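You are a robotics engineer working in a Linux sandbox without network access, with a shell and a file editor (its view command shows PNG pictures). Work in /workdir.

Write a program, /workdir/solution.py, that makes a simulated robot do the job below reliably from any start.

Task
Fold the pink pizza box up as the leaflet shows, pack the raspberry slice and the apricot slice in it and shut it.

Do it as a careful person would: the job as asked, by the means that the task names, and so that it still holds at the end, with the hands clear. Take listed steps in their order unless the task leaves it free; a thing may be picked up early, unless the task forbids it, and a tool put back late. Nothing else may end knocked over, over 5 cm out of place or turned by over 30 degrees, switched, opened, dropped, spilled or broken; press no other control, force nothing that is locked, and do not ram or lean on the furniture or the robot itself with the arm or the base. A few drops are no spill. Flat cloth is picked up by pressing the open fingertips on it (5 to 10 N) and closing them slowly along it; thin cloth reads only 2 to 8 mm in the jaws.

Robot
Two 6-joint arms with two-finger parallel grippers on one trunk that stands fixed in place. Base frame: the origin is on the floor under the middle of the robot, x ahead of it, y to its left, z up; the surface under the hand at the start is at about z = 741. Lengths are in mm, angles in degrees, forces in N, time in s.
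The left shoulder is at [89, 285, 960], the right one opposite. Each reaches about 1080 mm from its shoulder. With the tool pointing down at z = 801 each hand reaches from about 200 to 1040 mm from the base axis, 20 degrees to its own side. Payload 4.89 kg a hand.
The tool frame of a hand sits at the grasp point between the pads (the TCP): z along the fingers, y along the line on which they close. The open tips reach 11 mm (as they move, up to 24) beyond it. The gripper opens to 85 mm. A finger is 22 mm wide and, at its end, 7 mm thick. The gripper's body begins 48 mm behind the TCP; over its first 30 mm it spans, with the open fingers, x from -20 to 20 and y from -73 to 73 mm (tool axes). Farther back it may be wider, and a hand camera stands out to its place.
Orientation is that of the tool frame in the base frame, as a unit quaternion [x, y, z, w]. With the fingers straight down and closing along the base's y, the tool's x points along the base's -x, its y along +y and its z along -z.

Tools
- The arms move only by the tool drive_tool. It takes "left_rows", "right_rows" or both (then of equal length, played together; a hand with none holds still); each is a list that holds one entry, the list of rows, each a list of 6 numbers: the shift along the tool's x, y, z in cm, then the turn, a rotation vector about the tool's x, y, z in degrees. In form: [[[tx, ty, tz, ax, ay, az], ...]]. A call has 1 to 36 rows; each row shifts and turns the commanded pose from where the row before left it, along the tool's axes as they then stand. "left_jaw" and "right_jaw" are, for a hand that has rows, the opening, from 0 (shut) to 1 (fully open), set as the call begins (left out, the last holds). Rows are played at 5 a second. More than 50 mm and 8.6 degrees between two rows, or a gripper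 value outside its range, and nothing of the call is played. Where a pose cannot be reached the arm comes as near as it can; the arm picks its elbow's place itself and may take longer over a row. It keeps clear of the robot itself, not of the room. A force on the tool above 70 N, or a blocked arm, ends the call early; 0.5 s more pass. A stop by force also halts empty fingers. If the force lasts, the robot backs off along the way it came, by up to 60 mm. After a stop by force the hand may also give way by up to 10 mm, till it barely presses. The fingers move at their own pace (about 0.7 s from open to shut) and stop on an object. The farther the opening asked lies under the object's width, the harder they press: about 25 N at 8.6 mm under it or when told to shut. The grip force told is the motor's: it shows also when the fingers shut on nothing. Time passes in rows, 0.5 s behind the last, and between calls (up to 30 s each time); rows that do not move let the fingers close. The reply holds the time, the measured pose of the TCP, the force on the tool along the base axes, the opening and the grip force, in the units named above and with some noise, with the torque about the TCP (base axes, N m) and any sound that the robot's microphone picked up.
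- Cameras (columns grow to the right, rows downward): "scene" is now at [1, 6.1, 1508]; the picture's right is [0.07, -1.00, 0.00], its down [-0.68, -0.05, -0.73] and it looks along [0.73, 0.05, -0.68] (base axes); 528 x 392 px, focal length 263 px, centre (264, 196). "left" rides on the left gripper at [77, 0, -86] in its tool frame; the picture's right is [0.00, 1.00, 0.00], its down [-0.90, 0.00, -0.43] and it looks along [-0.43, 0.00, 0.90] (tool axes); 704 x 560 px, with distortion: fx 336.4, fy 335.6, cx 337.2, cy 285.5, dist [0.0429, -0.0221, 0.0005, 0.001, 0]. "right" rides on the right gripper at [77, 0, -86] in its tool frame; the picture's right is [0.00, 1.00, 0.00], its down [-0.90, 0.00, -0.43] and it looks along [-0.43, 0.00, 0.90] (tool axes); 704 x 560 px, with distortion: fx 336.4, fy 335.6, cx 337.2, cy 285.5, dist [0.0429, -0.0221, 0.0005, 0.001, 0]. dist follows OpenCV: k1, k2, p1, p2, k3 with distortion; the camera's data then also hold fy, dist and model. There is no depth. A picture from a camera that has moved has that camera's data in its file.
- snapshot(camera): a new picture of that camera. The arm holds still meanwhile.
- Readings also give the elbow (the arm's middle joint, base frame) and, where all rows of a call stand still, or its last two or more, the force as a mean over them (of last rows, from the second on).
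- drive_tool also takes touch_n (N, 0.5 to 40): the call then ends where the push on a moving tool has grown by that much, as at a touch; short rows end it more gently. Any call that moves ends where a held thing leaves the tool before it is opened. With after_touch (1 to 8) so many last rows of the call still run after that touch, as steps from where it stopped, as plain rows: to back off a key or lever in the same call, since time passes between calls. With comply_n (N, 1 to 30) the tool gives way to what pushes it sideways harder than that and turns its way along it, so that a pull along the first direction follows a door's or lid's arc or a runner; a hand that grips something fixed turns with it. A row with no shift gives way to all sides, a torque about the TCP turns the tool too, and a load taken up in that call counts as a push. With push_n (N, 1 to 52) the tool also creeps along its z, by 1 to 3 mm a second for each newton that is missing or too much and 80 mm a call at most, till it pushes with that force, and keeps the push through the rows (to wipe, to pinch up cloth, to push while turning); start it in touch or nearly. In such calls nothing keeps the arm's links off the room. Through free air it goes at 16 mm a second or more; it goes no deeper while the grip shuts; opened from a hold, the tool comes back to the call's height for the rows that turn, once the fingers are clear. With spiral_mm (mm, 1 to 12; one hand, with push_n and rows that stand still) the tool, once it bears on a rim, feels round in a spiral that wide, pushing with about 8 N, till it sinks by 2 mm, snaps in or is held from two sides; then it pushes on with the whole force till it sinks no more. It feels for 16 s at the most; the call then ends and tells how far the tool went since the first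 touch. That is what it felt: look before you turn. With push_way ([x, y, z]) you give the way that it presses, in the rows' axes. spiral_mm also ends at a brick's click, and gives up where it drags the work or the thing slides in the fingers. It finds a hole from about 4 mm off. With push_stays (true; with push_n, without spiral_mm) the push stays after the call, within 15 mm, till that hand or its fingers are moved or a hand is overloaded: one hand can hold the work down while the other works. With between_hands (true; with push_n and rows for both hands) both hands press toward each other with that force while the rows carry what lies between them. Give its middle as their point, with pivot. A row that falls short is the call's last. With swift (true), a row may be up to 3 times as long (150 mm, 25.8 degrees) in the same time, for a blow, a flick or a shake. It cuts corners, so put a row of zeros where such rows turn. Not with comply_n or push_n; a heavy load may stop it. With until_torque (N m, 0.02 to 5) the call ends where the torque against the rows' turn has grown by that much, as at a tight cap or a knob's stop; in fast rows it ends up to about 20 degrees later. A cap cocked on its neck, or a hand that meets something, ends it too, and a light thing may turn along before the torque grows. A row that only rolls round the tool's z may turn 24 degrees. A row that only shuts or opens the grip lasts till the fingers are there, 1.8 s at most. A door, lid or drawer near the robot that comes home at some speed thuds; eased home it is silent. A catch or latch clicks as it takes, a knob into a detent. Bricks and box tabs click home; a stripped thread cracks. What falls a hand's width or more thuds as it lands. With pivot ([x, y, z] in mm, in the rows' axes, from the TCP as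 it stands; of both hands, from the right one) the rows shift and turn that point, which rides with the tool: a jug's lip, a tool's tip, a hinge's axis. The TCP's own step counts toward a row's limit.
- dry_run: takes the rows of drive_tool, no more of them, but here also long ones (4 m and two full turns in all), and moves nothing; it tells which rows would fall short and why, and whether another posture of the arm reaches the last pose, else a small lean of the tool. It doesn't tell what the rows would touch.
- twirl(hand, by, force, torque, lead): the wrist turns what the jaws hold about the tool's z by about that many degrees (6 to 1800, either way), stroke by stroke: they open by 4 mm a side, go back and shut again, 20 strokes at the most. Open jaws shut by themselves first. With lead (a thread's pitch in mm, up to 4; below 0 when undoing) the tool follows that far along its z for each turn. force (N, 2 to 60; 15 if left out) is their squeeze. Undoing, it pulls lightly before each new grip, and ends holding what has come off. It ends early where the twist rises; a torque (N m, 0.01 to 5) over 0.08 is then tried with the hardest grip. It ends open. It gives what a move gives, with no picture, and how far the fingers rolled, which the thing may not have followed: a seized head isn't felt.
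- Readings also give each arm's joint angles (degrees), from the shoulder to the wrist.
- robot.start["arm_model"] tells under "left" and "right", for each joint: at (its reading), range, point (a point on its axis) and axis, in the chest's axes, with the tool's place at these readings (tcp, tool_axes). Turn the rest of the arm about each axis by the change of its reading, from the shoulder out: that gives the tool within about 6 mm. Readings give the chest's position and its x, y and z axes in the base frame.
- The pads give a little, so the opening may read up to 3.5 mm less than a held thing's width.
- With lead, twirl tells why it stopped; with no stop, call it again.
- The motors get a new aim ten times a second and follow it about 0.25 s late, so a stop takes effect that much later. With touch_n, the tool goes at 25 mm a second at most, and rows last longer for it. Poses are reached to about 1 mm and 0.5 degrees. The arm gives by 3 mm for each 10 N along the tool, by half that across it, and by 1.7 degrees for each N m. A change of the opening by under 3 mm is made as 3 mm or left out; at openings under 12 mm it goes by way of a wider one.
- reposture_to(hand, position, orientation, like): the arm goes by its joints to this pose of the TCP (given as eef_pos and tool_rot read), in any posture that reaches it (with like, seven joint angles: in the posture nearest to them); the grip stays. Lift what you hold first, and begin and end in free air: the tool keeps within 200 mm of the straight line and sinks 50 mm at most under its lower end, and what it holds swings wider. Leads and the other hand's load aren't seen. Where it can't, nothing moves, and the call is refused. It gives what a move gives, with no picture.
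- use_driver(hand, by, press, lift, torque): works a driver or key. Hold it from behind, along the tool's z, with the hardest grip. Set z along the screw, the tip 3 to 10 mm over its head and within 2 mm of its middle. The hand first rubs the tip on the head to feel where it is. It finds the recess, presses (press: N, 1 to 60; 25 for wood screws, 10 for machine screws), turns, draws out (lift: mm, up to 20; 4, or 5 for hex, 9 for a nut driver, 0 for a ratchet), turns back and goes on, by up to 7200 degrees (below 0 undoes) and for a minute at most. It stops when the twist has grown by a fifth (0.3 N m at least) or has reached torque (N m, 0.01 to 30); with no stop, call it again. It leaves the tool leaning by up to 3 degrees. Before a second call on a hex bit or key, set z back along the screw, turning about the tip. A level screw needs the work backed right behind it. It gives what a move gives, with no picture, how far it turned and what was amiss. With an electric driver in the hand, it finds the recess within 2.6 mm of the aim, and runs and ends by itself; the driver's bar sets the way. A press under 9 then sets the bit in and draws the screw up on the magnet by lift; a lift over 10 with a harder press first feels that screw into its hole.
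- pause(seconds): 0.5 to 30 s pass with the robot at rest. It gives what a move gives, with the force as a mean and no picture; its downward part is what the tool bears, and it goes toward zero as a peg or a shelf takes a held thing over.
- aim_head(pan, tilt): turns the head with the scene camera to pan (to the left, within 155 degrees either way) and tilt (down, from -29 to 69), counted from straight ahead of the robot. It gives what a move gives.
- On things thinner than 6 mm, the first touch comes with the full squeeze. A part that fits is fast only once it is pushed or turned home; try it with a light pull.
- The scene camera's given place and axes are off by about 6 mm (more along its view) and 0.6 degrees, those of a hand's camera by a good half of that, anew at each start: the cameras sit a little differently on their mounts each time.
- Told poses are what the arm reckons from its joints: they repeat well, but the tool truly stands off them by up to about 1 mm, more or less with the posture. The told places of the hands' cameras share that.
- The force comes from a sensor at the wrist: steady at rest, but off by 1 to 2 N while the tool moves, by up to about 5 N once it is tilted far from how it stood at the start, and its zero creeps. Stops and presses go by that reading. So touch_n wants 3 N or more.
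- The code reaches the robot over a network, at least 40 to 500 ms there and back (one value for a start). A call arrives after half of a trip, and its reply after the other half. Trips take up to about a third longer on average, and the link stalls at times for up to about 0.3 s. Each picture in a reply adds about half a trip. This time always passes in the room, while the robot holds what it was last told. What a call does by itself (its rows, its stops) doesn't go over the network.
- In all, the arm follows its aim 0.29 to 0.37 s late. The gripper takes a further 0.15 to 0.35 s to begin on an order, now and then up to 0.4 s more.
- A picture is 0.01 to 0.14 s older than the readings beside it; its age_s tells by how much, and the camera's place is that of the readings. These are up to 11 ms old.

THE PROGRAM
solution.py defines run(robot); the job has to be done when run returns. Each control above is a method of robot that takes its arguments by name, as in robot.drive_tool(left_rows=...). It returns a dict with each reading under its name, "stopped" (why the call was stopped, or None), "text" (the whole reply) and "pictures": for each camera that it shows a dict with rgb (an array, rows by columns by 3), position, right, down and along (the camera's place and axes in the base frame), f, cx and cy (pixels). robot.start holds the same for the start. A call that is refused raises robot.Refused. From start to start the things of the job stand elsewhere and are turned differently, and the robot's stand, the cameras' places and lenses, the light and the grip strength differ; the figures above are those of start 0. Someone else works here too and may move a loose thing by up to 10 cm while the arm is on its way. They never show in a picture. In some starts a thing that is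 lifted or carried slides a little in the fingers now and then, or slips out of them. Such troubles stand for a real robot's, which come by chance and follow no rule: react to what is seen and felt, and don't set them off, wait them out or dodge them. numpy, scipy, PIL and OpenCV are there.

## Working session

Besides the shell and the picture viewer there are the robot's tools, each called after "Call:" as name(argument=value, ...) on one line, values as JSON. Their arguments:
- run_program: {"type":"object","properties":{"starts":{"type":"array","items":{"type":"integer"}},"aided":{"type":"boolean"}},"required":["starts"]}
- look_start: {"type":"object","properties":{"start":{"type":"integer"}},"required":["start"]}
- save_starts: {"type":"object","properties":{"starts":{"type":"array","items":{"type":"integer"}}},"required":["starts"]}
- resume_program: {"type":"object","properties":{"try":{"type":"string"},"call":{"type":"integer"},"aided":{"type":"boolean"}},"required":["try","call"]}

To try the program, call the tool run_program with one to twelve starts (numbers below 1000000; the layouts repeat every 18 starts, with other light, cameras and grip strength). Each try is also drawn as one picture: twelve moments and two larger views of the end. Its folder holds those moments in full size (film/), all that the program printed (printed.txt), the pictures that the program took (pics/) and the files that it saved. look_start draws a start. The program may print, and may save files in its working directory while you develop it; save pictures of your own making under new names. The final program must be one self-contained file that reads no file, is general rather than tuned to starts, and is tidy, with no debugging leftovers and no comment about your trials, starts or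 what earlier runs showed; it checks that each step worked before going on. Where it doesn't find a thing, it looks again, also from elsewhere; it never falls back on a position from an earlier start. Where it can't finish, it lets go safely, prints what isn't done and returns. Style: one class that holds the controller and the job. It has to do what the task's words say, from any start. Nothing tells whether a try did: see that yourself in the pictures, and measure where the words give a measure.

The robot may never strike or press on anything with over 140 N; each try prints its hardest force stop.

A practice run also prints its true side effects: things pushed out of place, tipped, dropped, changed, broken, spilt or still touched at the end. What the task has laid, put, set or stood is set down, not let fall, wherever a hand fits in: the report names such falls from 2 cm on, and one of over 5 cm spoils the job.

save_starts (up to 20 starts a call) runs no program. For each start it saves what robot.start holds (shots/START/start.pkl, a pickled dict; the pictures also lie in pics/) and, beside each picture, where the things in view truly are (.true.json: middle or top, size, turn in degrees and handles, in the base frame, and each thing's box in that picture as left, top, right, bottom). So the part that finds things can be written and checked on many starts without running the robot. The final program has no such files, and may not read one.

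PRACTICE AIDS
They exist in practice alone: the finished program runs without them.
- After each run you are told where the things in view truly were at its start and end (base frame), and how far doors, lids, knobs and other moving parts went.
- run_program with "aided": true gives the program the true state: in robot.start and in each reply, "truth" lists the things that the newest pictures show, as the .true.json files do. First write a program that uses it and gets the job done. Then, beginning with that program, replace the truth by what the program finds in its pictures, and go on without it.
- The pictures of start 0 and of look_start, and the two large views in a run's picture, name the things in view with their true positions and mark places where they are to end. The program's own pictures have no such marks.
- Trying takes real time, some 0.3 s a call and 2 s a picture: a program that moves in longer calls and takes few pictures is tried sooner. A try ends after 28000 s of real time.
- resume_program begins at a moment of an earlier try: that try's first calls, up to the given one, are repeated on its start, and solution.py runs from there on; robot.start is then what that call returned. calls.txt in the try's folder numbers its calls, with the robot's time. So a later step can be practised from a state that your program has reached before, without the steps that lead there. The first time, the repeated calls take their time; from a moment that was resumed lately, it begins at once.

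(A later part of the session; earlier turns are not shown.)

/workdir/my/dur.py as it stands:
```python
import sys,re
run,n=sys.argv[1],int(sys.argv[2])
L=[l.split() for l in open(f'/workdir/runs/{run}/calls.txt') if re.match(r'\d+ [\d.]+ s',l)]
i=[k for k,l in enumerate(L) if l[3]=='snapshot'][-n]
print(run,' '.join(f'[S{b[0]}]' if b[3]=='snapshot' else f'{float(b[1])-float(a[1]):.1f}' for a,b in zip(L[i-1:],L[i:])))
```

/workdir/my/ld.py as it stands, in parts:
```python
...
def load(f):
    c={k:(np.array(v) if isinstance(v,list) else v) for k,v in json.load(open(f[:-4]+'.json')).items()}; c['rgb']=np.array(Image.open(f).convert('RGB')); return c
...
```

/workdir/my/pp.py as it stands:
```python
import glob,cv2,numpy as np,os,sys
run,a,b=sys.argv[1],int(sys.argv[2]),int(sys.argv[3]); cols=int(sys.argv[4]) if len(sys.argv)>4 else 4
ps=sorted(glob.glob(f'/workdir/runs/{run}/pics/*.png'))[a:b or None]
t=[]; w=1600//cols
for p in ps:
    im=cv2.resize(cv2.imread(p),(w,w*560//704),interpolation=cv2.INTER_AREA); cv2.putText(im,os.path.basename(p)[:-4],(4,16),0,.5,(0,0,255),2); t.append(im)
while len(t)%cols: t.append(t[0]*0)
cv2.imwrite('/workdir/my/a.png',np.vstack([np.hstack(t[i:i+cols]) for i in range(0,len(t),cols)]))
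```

View /workdir/my/a.png

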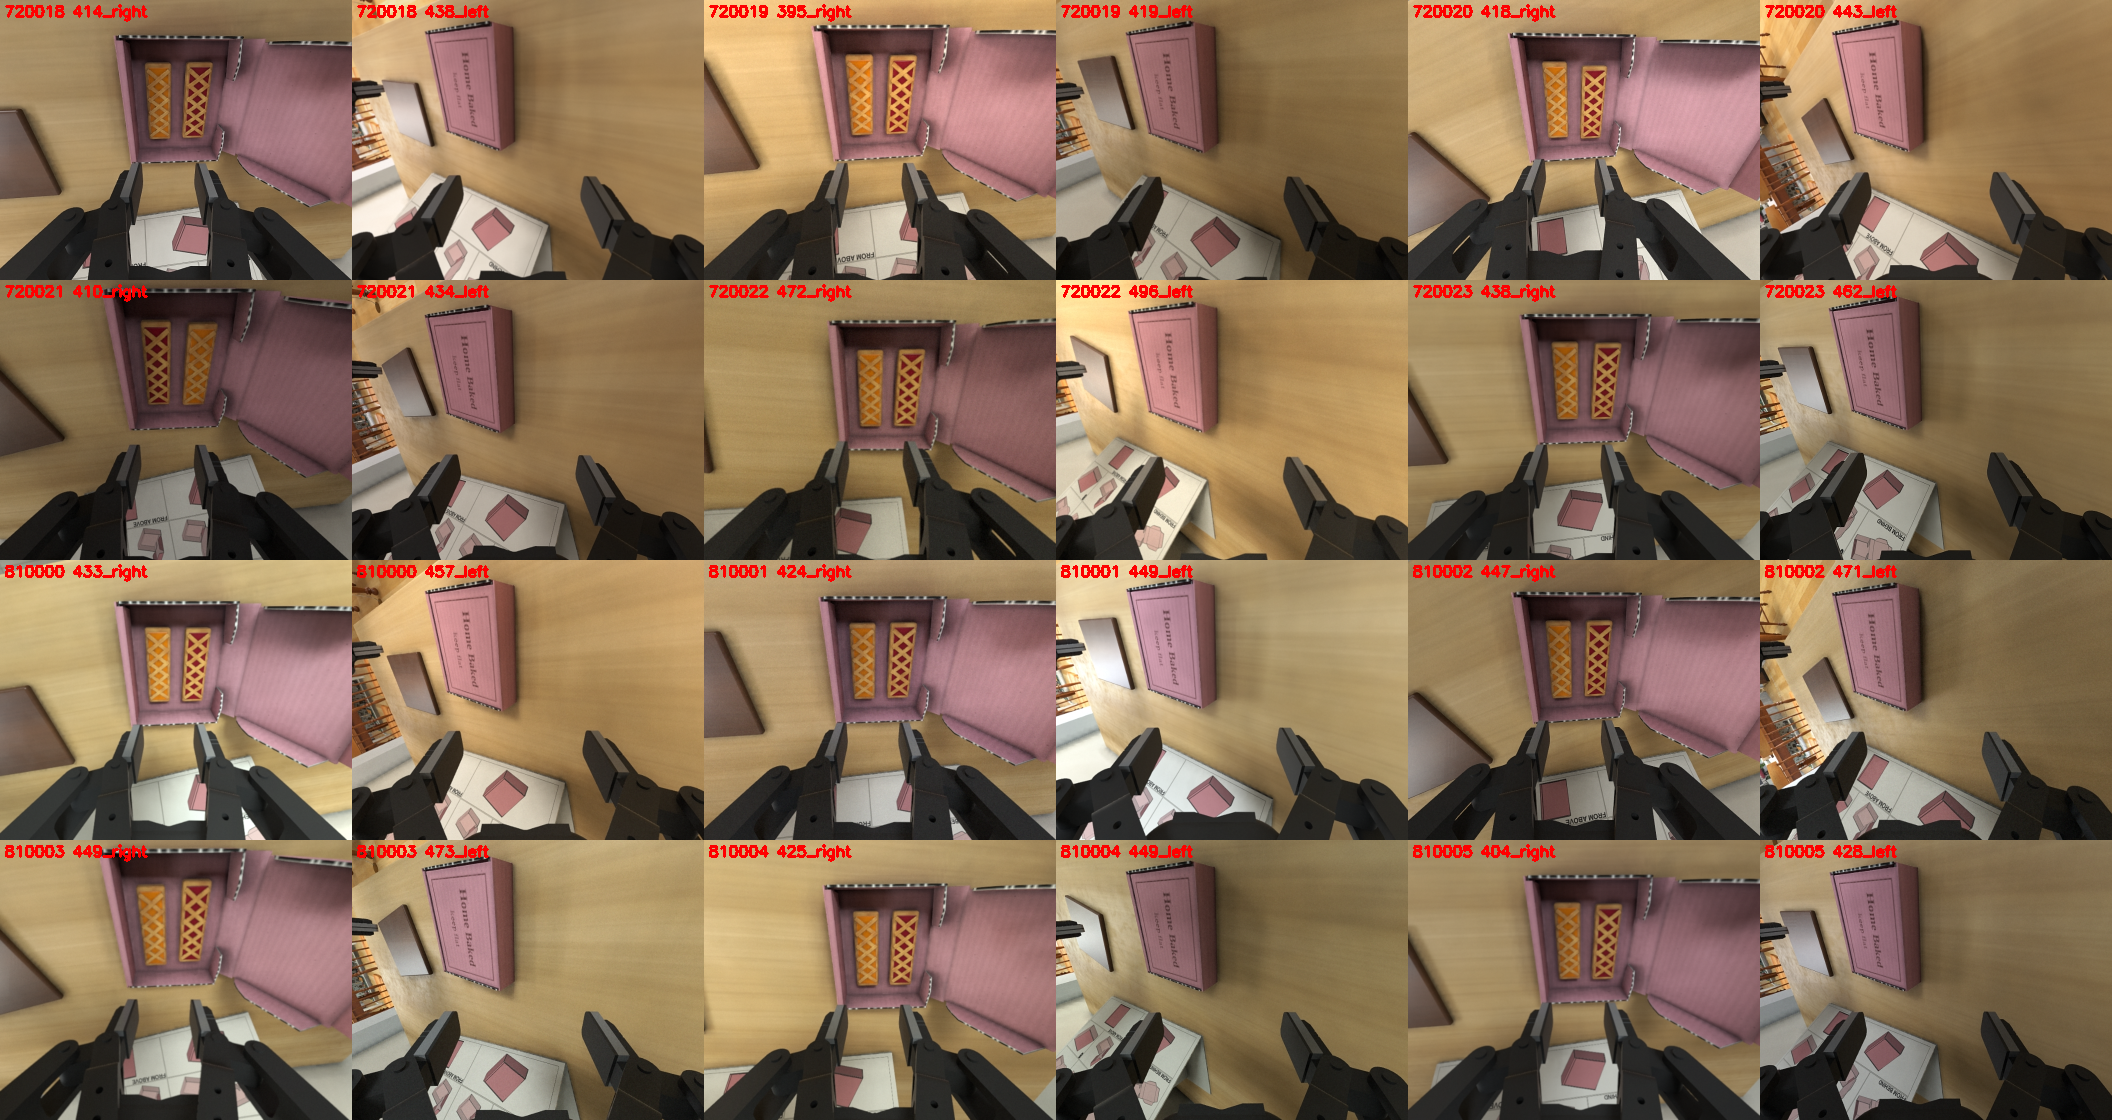

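```bash
cd /workdir && python3 my/pp.py 066_start720020 -25 -3 8 && cp my/a.png my/b1.png && python3 my/pp.py 066_start810005 -25 -3 8 && cp my/a.png my/b2.png && python3 my/pp.py 066_start720021 -23 -3 8 && cp my/a.png my/b3.png && python3 my/pp.py 066_start720022 -20 -3 8 && cp my/a.png my/b4.png && python3 -c "
import cv2,numpy as np
r=lambda n:cv2.imread(f'/workdir/my/b{n}.png')
cv2.imwrite('/workdir/my/c.png',np.vstack([r(1),r(2)]));cv2.imwrite('/workdir/my/b.png',np.vstack([r(3),r(4)]))"; python3 my/dur.py 066_start720020 25; python3 my/dur.py 066_start810005 25; python3 my/dur.py 066_start720021 23; python3 my/dur.py 066_start720022 20
```

```text
066_start720020 [S273] 2.9 [S275] 3.2 [S277] 2.1 2.1 1.4 [S281] 1.7 [S283] 2.0 2.0 2.1 2.1 2.0 1.7 3.2 [S291] 1.4 [S293] 2.9 [S295] 3.6 1.1 3.1 2.0 1.7 [S301] 3.2 [S303] 2.7 [S305] 1.8 1.9 1.4 [S309] 1.8 [S311] 2.8 1.7 2.8 [S315] 3.1 [S317] 2.5 [S319] 1.7 1.9 1.5 [S323] 1.8 [S325] 1.9 2.1 2.0 2.1 1.9 1.0 1.1 1.0 1.1 1.0 1.1 1.6 3.5 1.1 1.0 1.1 1.0 1.1 [S344] 1.4 1.0 1.1 1.0 1.1 1.0 [S351] 2.3 1.1 1.0 1.1 1.0 1.1 [S358] 3.1 1.1 1.0 1.1 1.0 1.1 2.2 2.1 1.4 [S368] 4.7 3.4 [S371] 1.9 1.7 1.2 [S375] 4.5 5.4 2.3 1.5 2.6 4.0 1.9 1.1 1.4 1.7 1.6 3.1 4.0 2.7 1.8 [S391] 2.7 4.2 1.1 1.0 1.1 1.0 1.1 1.3 4.6
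066_start810005 [S261] 2.9 [S263] 2.6 [S265] 1.9 3.8 1.5 [S269] 1.9 [S271] 2.0 2.1 2.2 2.1 2.1 1.8 3.7 [S279] 1.5 [S281] 2.9 [S283] 3.0 2.3 2.1 1.5 [S288] 3.3 [S290] 2.5 [S292] 1.9 1.5 1.6 [S296] 1.9 [S298] 2.9 1.5 3.2 [S302] 3.2 [S304] 2.3 [S306] 1.8 1.6 1.5 [S310] 2.0 [S312] 2.0 2.1 2.1 2.1 2.1 1.1 1.1 1.2 1.1 1.1 1.7 3.2 1.1 1.2 1.2 1.2 1.1 [S330] 1.5 1.1 1.1 1.1 1.1 1.2 [S337] 2.4 1.1 1.1 1.1 1.1 1.1 [S344] 3.2 1.2 1.1 1.1 1.1 1.1 2.3 2.2 1.5 [S354] 4.8 3.2 [S357] 2.1 1.7 1.3 [S361] 4.5 5.5 2.4 1.5 1.7 4.2 2.0 1.1 1.5 1.8 1.7 4.0 4.1 2.7 1.9 [S377] 2.2 1.2 1.1 1.1 1.2 1.3 3.1 1.7 4.4
066_start720021 [S283] 2.8 [S285] 3.7 [S287] 1.7 1.5 1.4 [S291] 1.7 [S293] 1.6 2.1 1.9 1.9 1.9 1.5 3.5 [S301] 1.3 [S303] 2.7 [S305] 2.9 0.9 2.5 1.7 1.3 [S311] 3.0 [S313] 5.9 [S315] 6.6 [S317] 2.4 [S319] 2.6 [S321] 1.6 1.7 1.3 [S325] 1.6 [S327] 1.7 2.1 2.3 1.9 1.9 1.0 0.9 0.9 0.9 0.9 1.5 0.7 2.5 0.9 1.0 0.9 0.9 0.9 [S346] 1.2 0.9 0.9 0.9 0.9 0.9 [S353] 2.0 [S355] 2.9 2.8 1.9 1.3 [S360] 4.6 2.5 [S363] 1.7 1.6 1.1 [S367] 3.5 5.4 2.1 1.3 1.5 3.9 1.7 0.9 1.3 1.5 1.5 2.9 3.9 2.6 1.7 [S383] 1.9 0.9 0.9 0.9 0.9 1.1 2.6 1.3 4.7
066_start720022 [S269] 3.3 [S271] 3.2 [S273] 2.6 1.8 1.8 [S277] 2.3 [S279] 2.4 2.4 2.5 2.4 2.4 1.4 1.4 1.4 1.4 1.4 1.4 2.4 2.3 1.5 1.3 1.5 1.4 1.4 2.3 3.4 1.5 1.5 1.4 1.4 1.4 [S305] 1.9 1.4 1.4 1.4 1.4 1.4 [S312] 2.1 1.4 1.3 1.6 1.4 1.4 4.0 [S320] 2.1 3.8 1.6 1.3 1.4 1.4 1.4 1.4 3.1 1.4 1.5 1.3 1.6 1.4 3.2 1.4 1.4 1.4 1.4 1.4 2.6 2.4 1.8 [S344] 3.6 [S346] 3.2 [S348] 2.3 2.0 1.8 [S352] 2.3 [S354] 2.4 2.5 2.4 2.4 2.4 1.4 1.4 1.4 1.4 1.4 2.4 2.4 1.4 1.4 1.4 1.5 1.4 2.1 4.8 1.4 1.4 1.4 1.4 1.4 [S379] 2.0 1.4 1.4 1.4 1.4 1.4 [S386] 2.0 1.4 1.4 1.4 1.5 1.4 3.8 [S394] 2.0 3.8 1.7 1.5 1.5 1.4 1.5 1.4 2.4 1.4 1.4 1.5 1.3 1.5 3.2 1.4 1.4 1.5 1.4 1.4 2.5 2.5 1.9 [S418] 5.2 3.8 [S421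] 2.4 2.1 1.6 [S425] 4.2 5.8 2.6 1.9 1.9 4.5 2.2 1.4 1.8 2.0 2.1 3.5 4.3 3.1 2.2 [S441] 2.5 1.4 1.4 1.4 1.4 1.6 4.0 2.1 4.3
```

View /workdir/my/c.png

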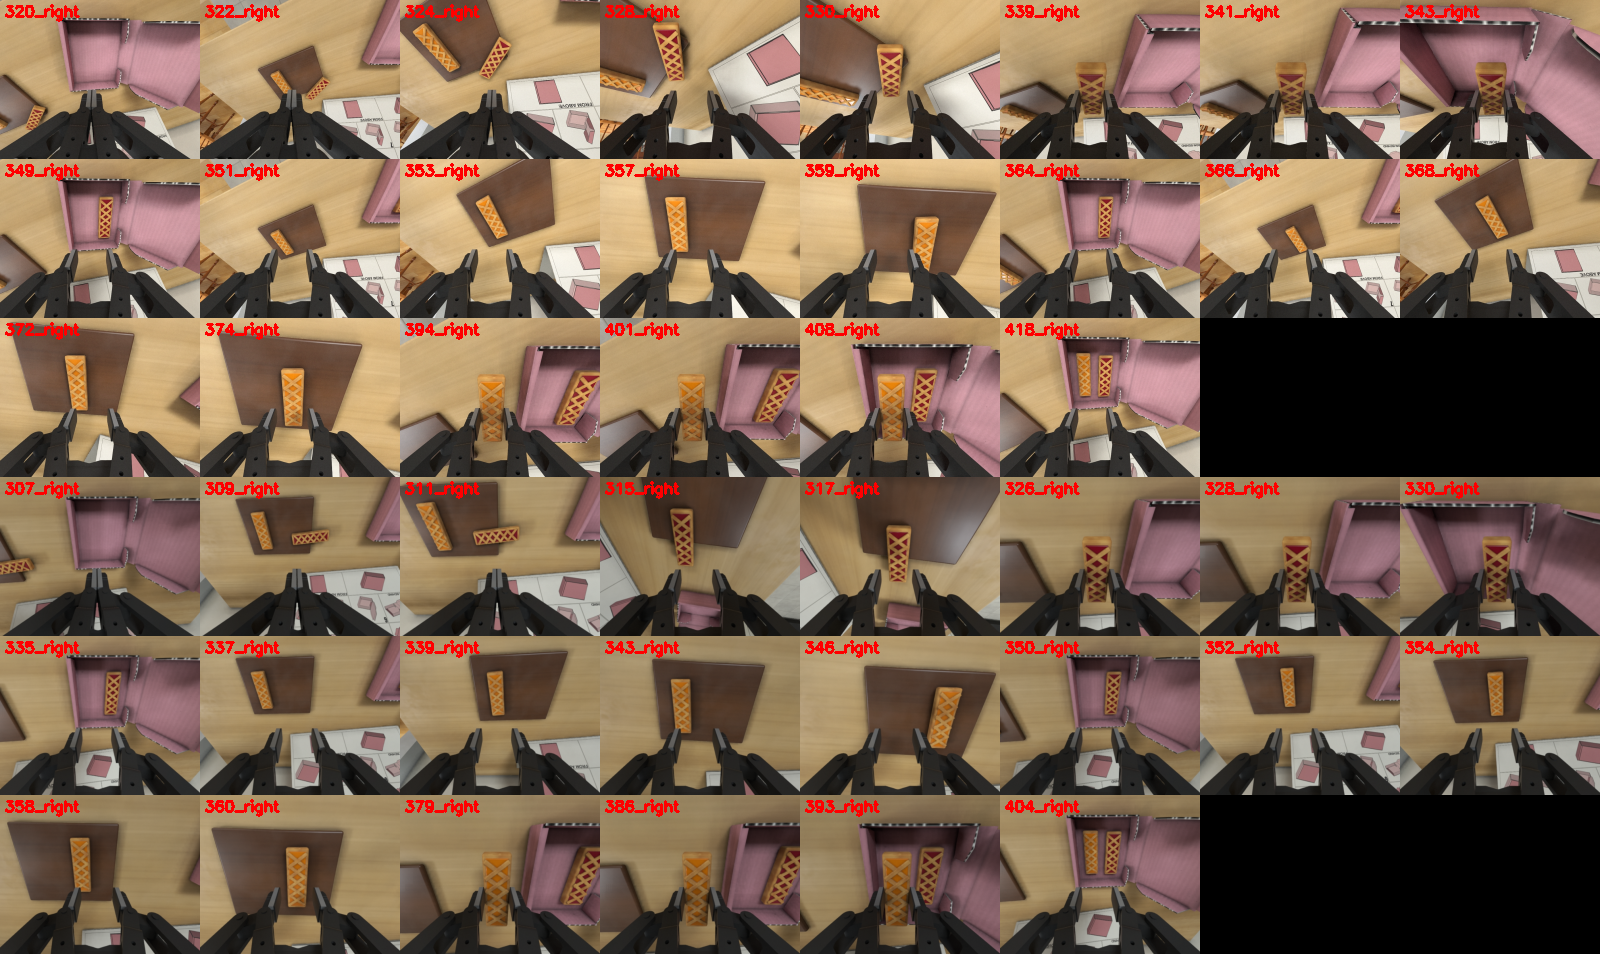

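View /workdir/my/b.png

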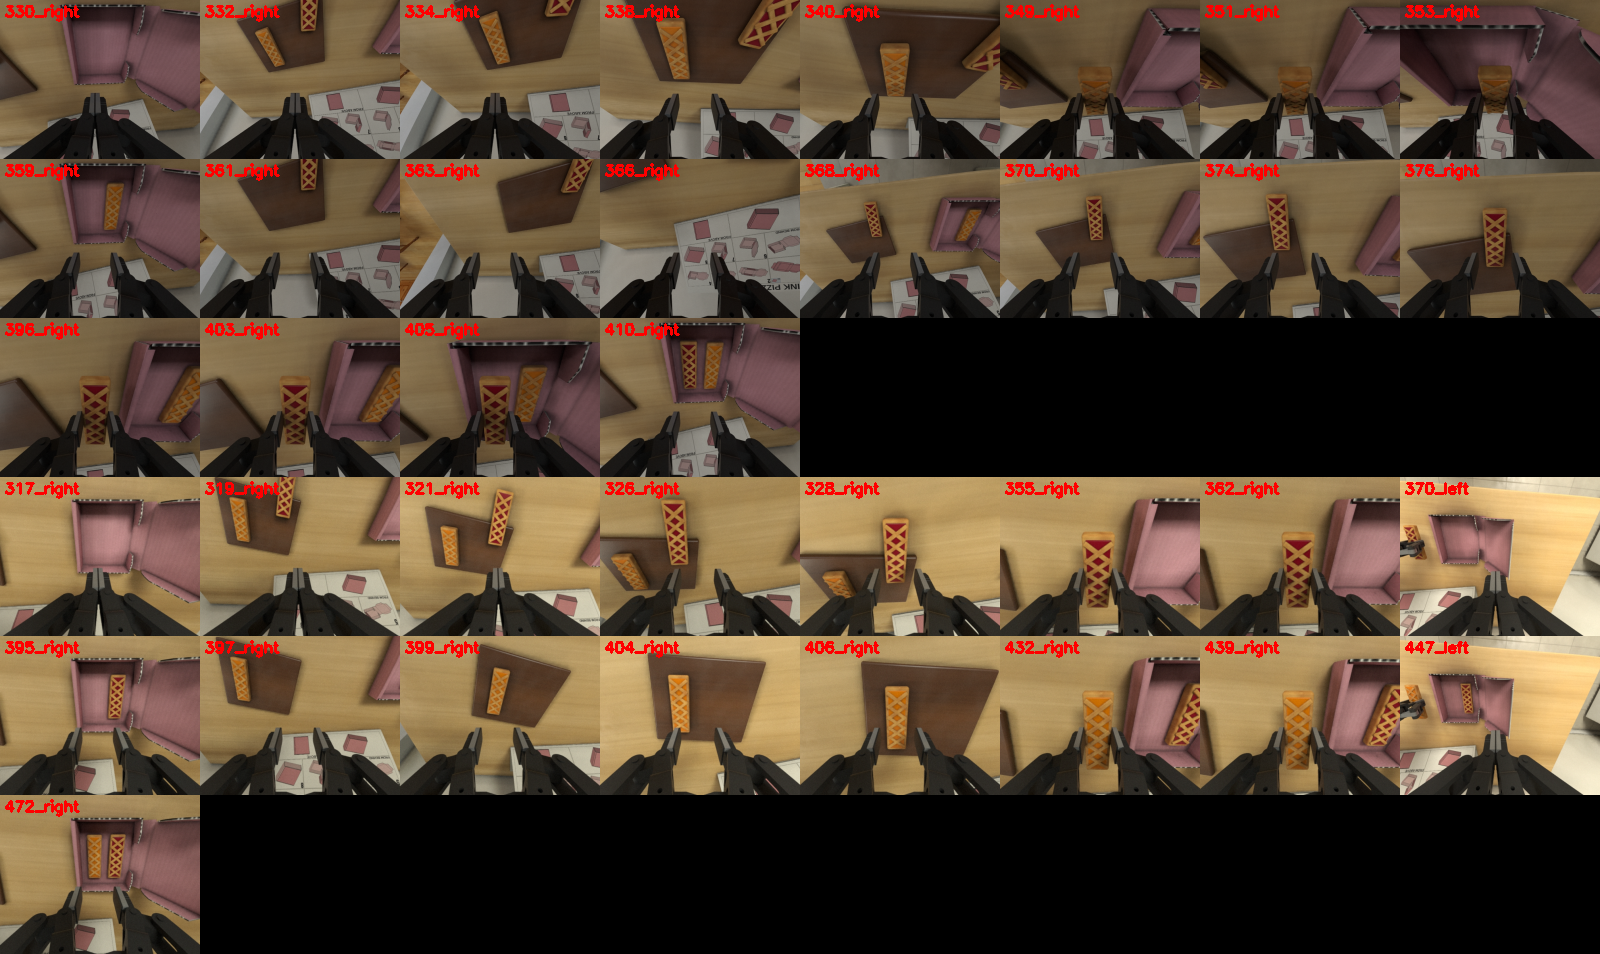

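```bash
cd /workdir && sed -n 360,381p runs/065_start720007/calls.txt | cut -c1-200; python3 - <<'E'
import cv2,json,numpy as np
d='/workdir/runs/065_start720007/pics/'
for n in ('410_right','442_right','403_right','436_right'):
    j=json.load(open(d+n+'.json'))
    im=cv2.imread(d+n+'.png'); h=cv2.cvtColor(im,cv2.COLOR_BGR2HSV)
    m=((h[...,1]>150)&(h[...,2]>130)&(h[...,0]<22)).astype(np.uint8)
    m=cv2.morphologyEx(m,cv2.MORPH_CLOSE,np.ones((11,11),np.uint8))
    k,l,s,c=cv2.connectedComponentsWithStats(m); i=1+np.argmax(s[1:,4])
    v,u=np.nonzero(l==i)
    K=np.array([[j['f'],0,j['cx']],[0,j.get('fy',j['f']),j['cy']],[0,0,1]])
    p=cv2.undistortPoints(np.c_[u,v].astype(np.float64)[:,None],K,np.array(j['dist']))[:,0]
    r=p[:,:1]*j['right']+p[:,1:]*j['down']+np.array(j['along']); o=np.array(j['position'])
    P=o+r*((768-o[2])/r[:,2:]); (cx,cy),(w,hh),a=cv2.minAreaRect(P[:,:2].astype(np.float32))
    print(n,round(cx,1),round(cy,1),round(w),round(hh),round(a,1))
E
grep -nE "open\(|pickle|imwrite|truth|np\.load|np\.save|TODO|debug" solution.py; grep -c "^class " solution.py; grep -n "^def \|^class \|^import \|^from " solution.py; python3 -m py_compile solution.py && echo ok
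```

```text
360 690.1 s snapshot
361 691.8 s drive_tool
362 693.9 s drive_tool
363 695.8 s drive_tool
364 697.8 s drive_tool
365 699.7 s drive_tool
366 700.6 s drive_tool
367 701.5 s drive_tool
368 702.4 s drive_tool
369 703.3 s drive_tool
370 704.2 s drive_tool
371 705.7 s drive_tool
372 709.4 s drive_tool
373 710.3 s drive_tool
374 711.2 s drive_tool
375 712.2 s drive_tool
376 713.1 s drive_tool
377 714.0 s drive_tool
378 716.3 s drive_tool
379 717.8 s drive_tool
380 719.3 s drive_tool
381 719.4 s snapshot
410_right 784.2 -210.0 32 107 86.0
442_right 785.0 -211.0 32 107 86.3
403_right 784.7 -210.3 33 108 86.6
436_right 785.0 -210.9 32 108 86.4
1
7:import re
9:import cv2
10:import numpy as np
11:from scipy import ndimage
12:from scipy.optimize import least_squares
13:from scipy.spatial.transform import Rotation
29:def cos(angle):
33:def sin(angle):
37:def unit(vector):
41:def turn(x=0.0, y=0.0, z=0.0):
46:def tool(yaw=0.0, lean=0.0, toward=0.0):
51:def tip_length(opening):
56:def dip(attitude):
61:def difference(start, end):
66:def subdivide(poses, step):
77:def blank_panels():
113:def folded(name, points, angles):
123:def on_lid(back, slope, distance):
129:def along_outline(outline, spacing):
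139:def placed(points, pose):
144:def camera_pose(view, mount):
150:def project(view, mount, points):
163:def sample(image, pixels):
168:def classify(view):
183:def silhouette(view, mount, pose, angles):
210:def fold_all(names, flats, angles):
217:def find_edges(view, mount, pose, angles, span):
242:def fit_box(views, mount, pose, angles, loose=(), spread=(30, 30, 0.01, 10), mount_spread=1e-3,
272:def search_box(view, mount, pose, angles, distance, yaws):
289:def gauge_ear(view, mount, pose, angles, name):
302:def lattice():
314:def pastry(view, blur):
320:def fit_slice(views, mount, middle, axes, width=SLICE[1]):
339:def settle_slice(views, mount, middle, axes):
345:def find_slices(view, mount, around, reach):
370:class PizzaBoxPacker:
1231:def run(robot):
ok
```

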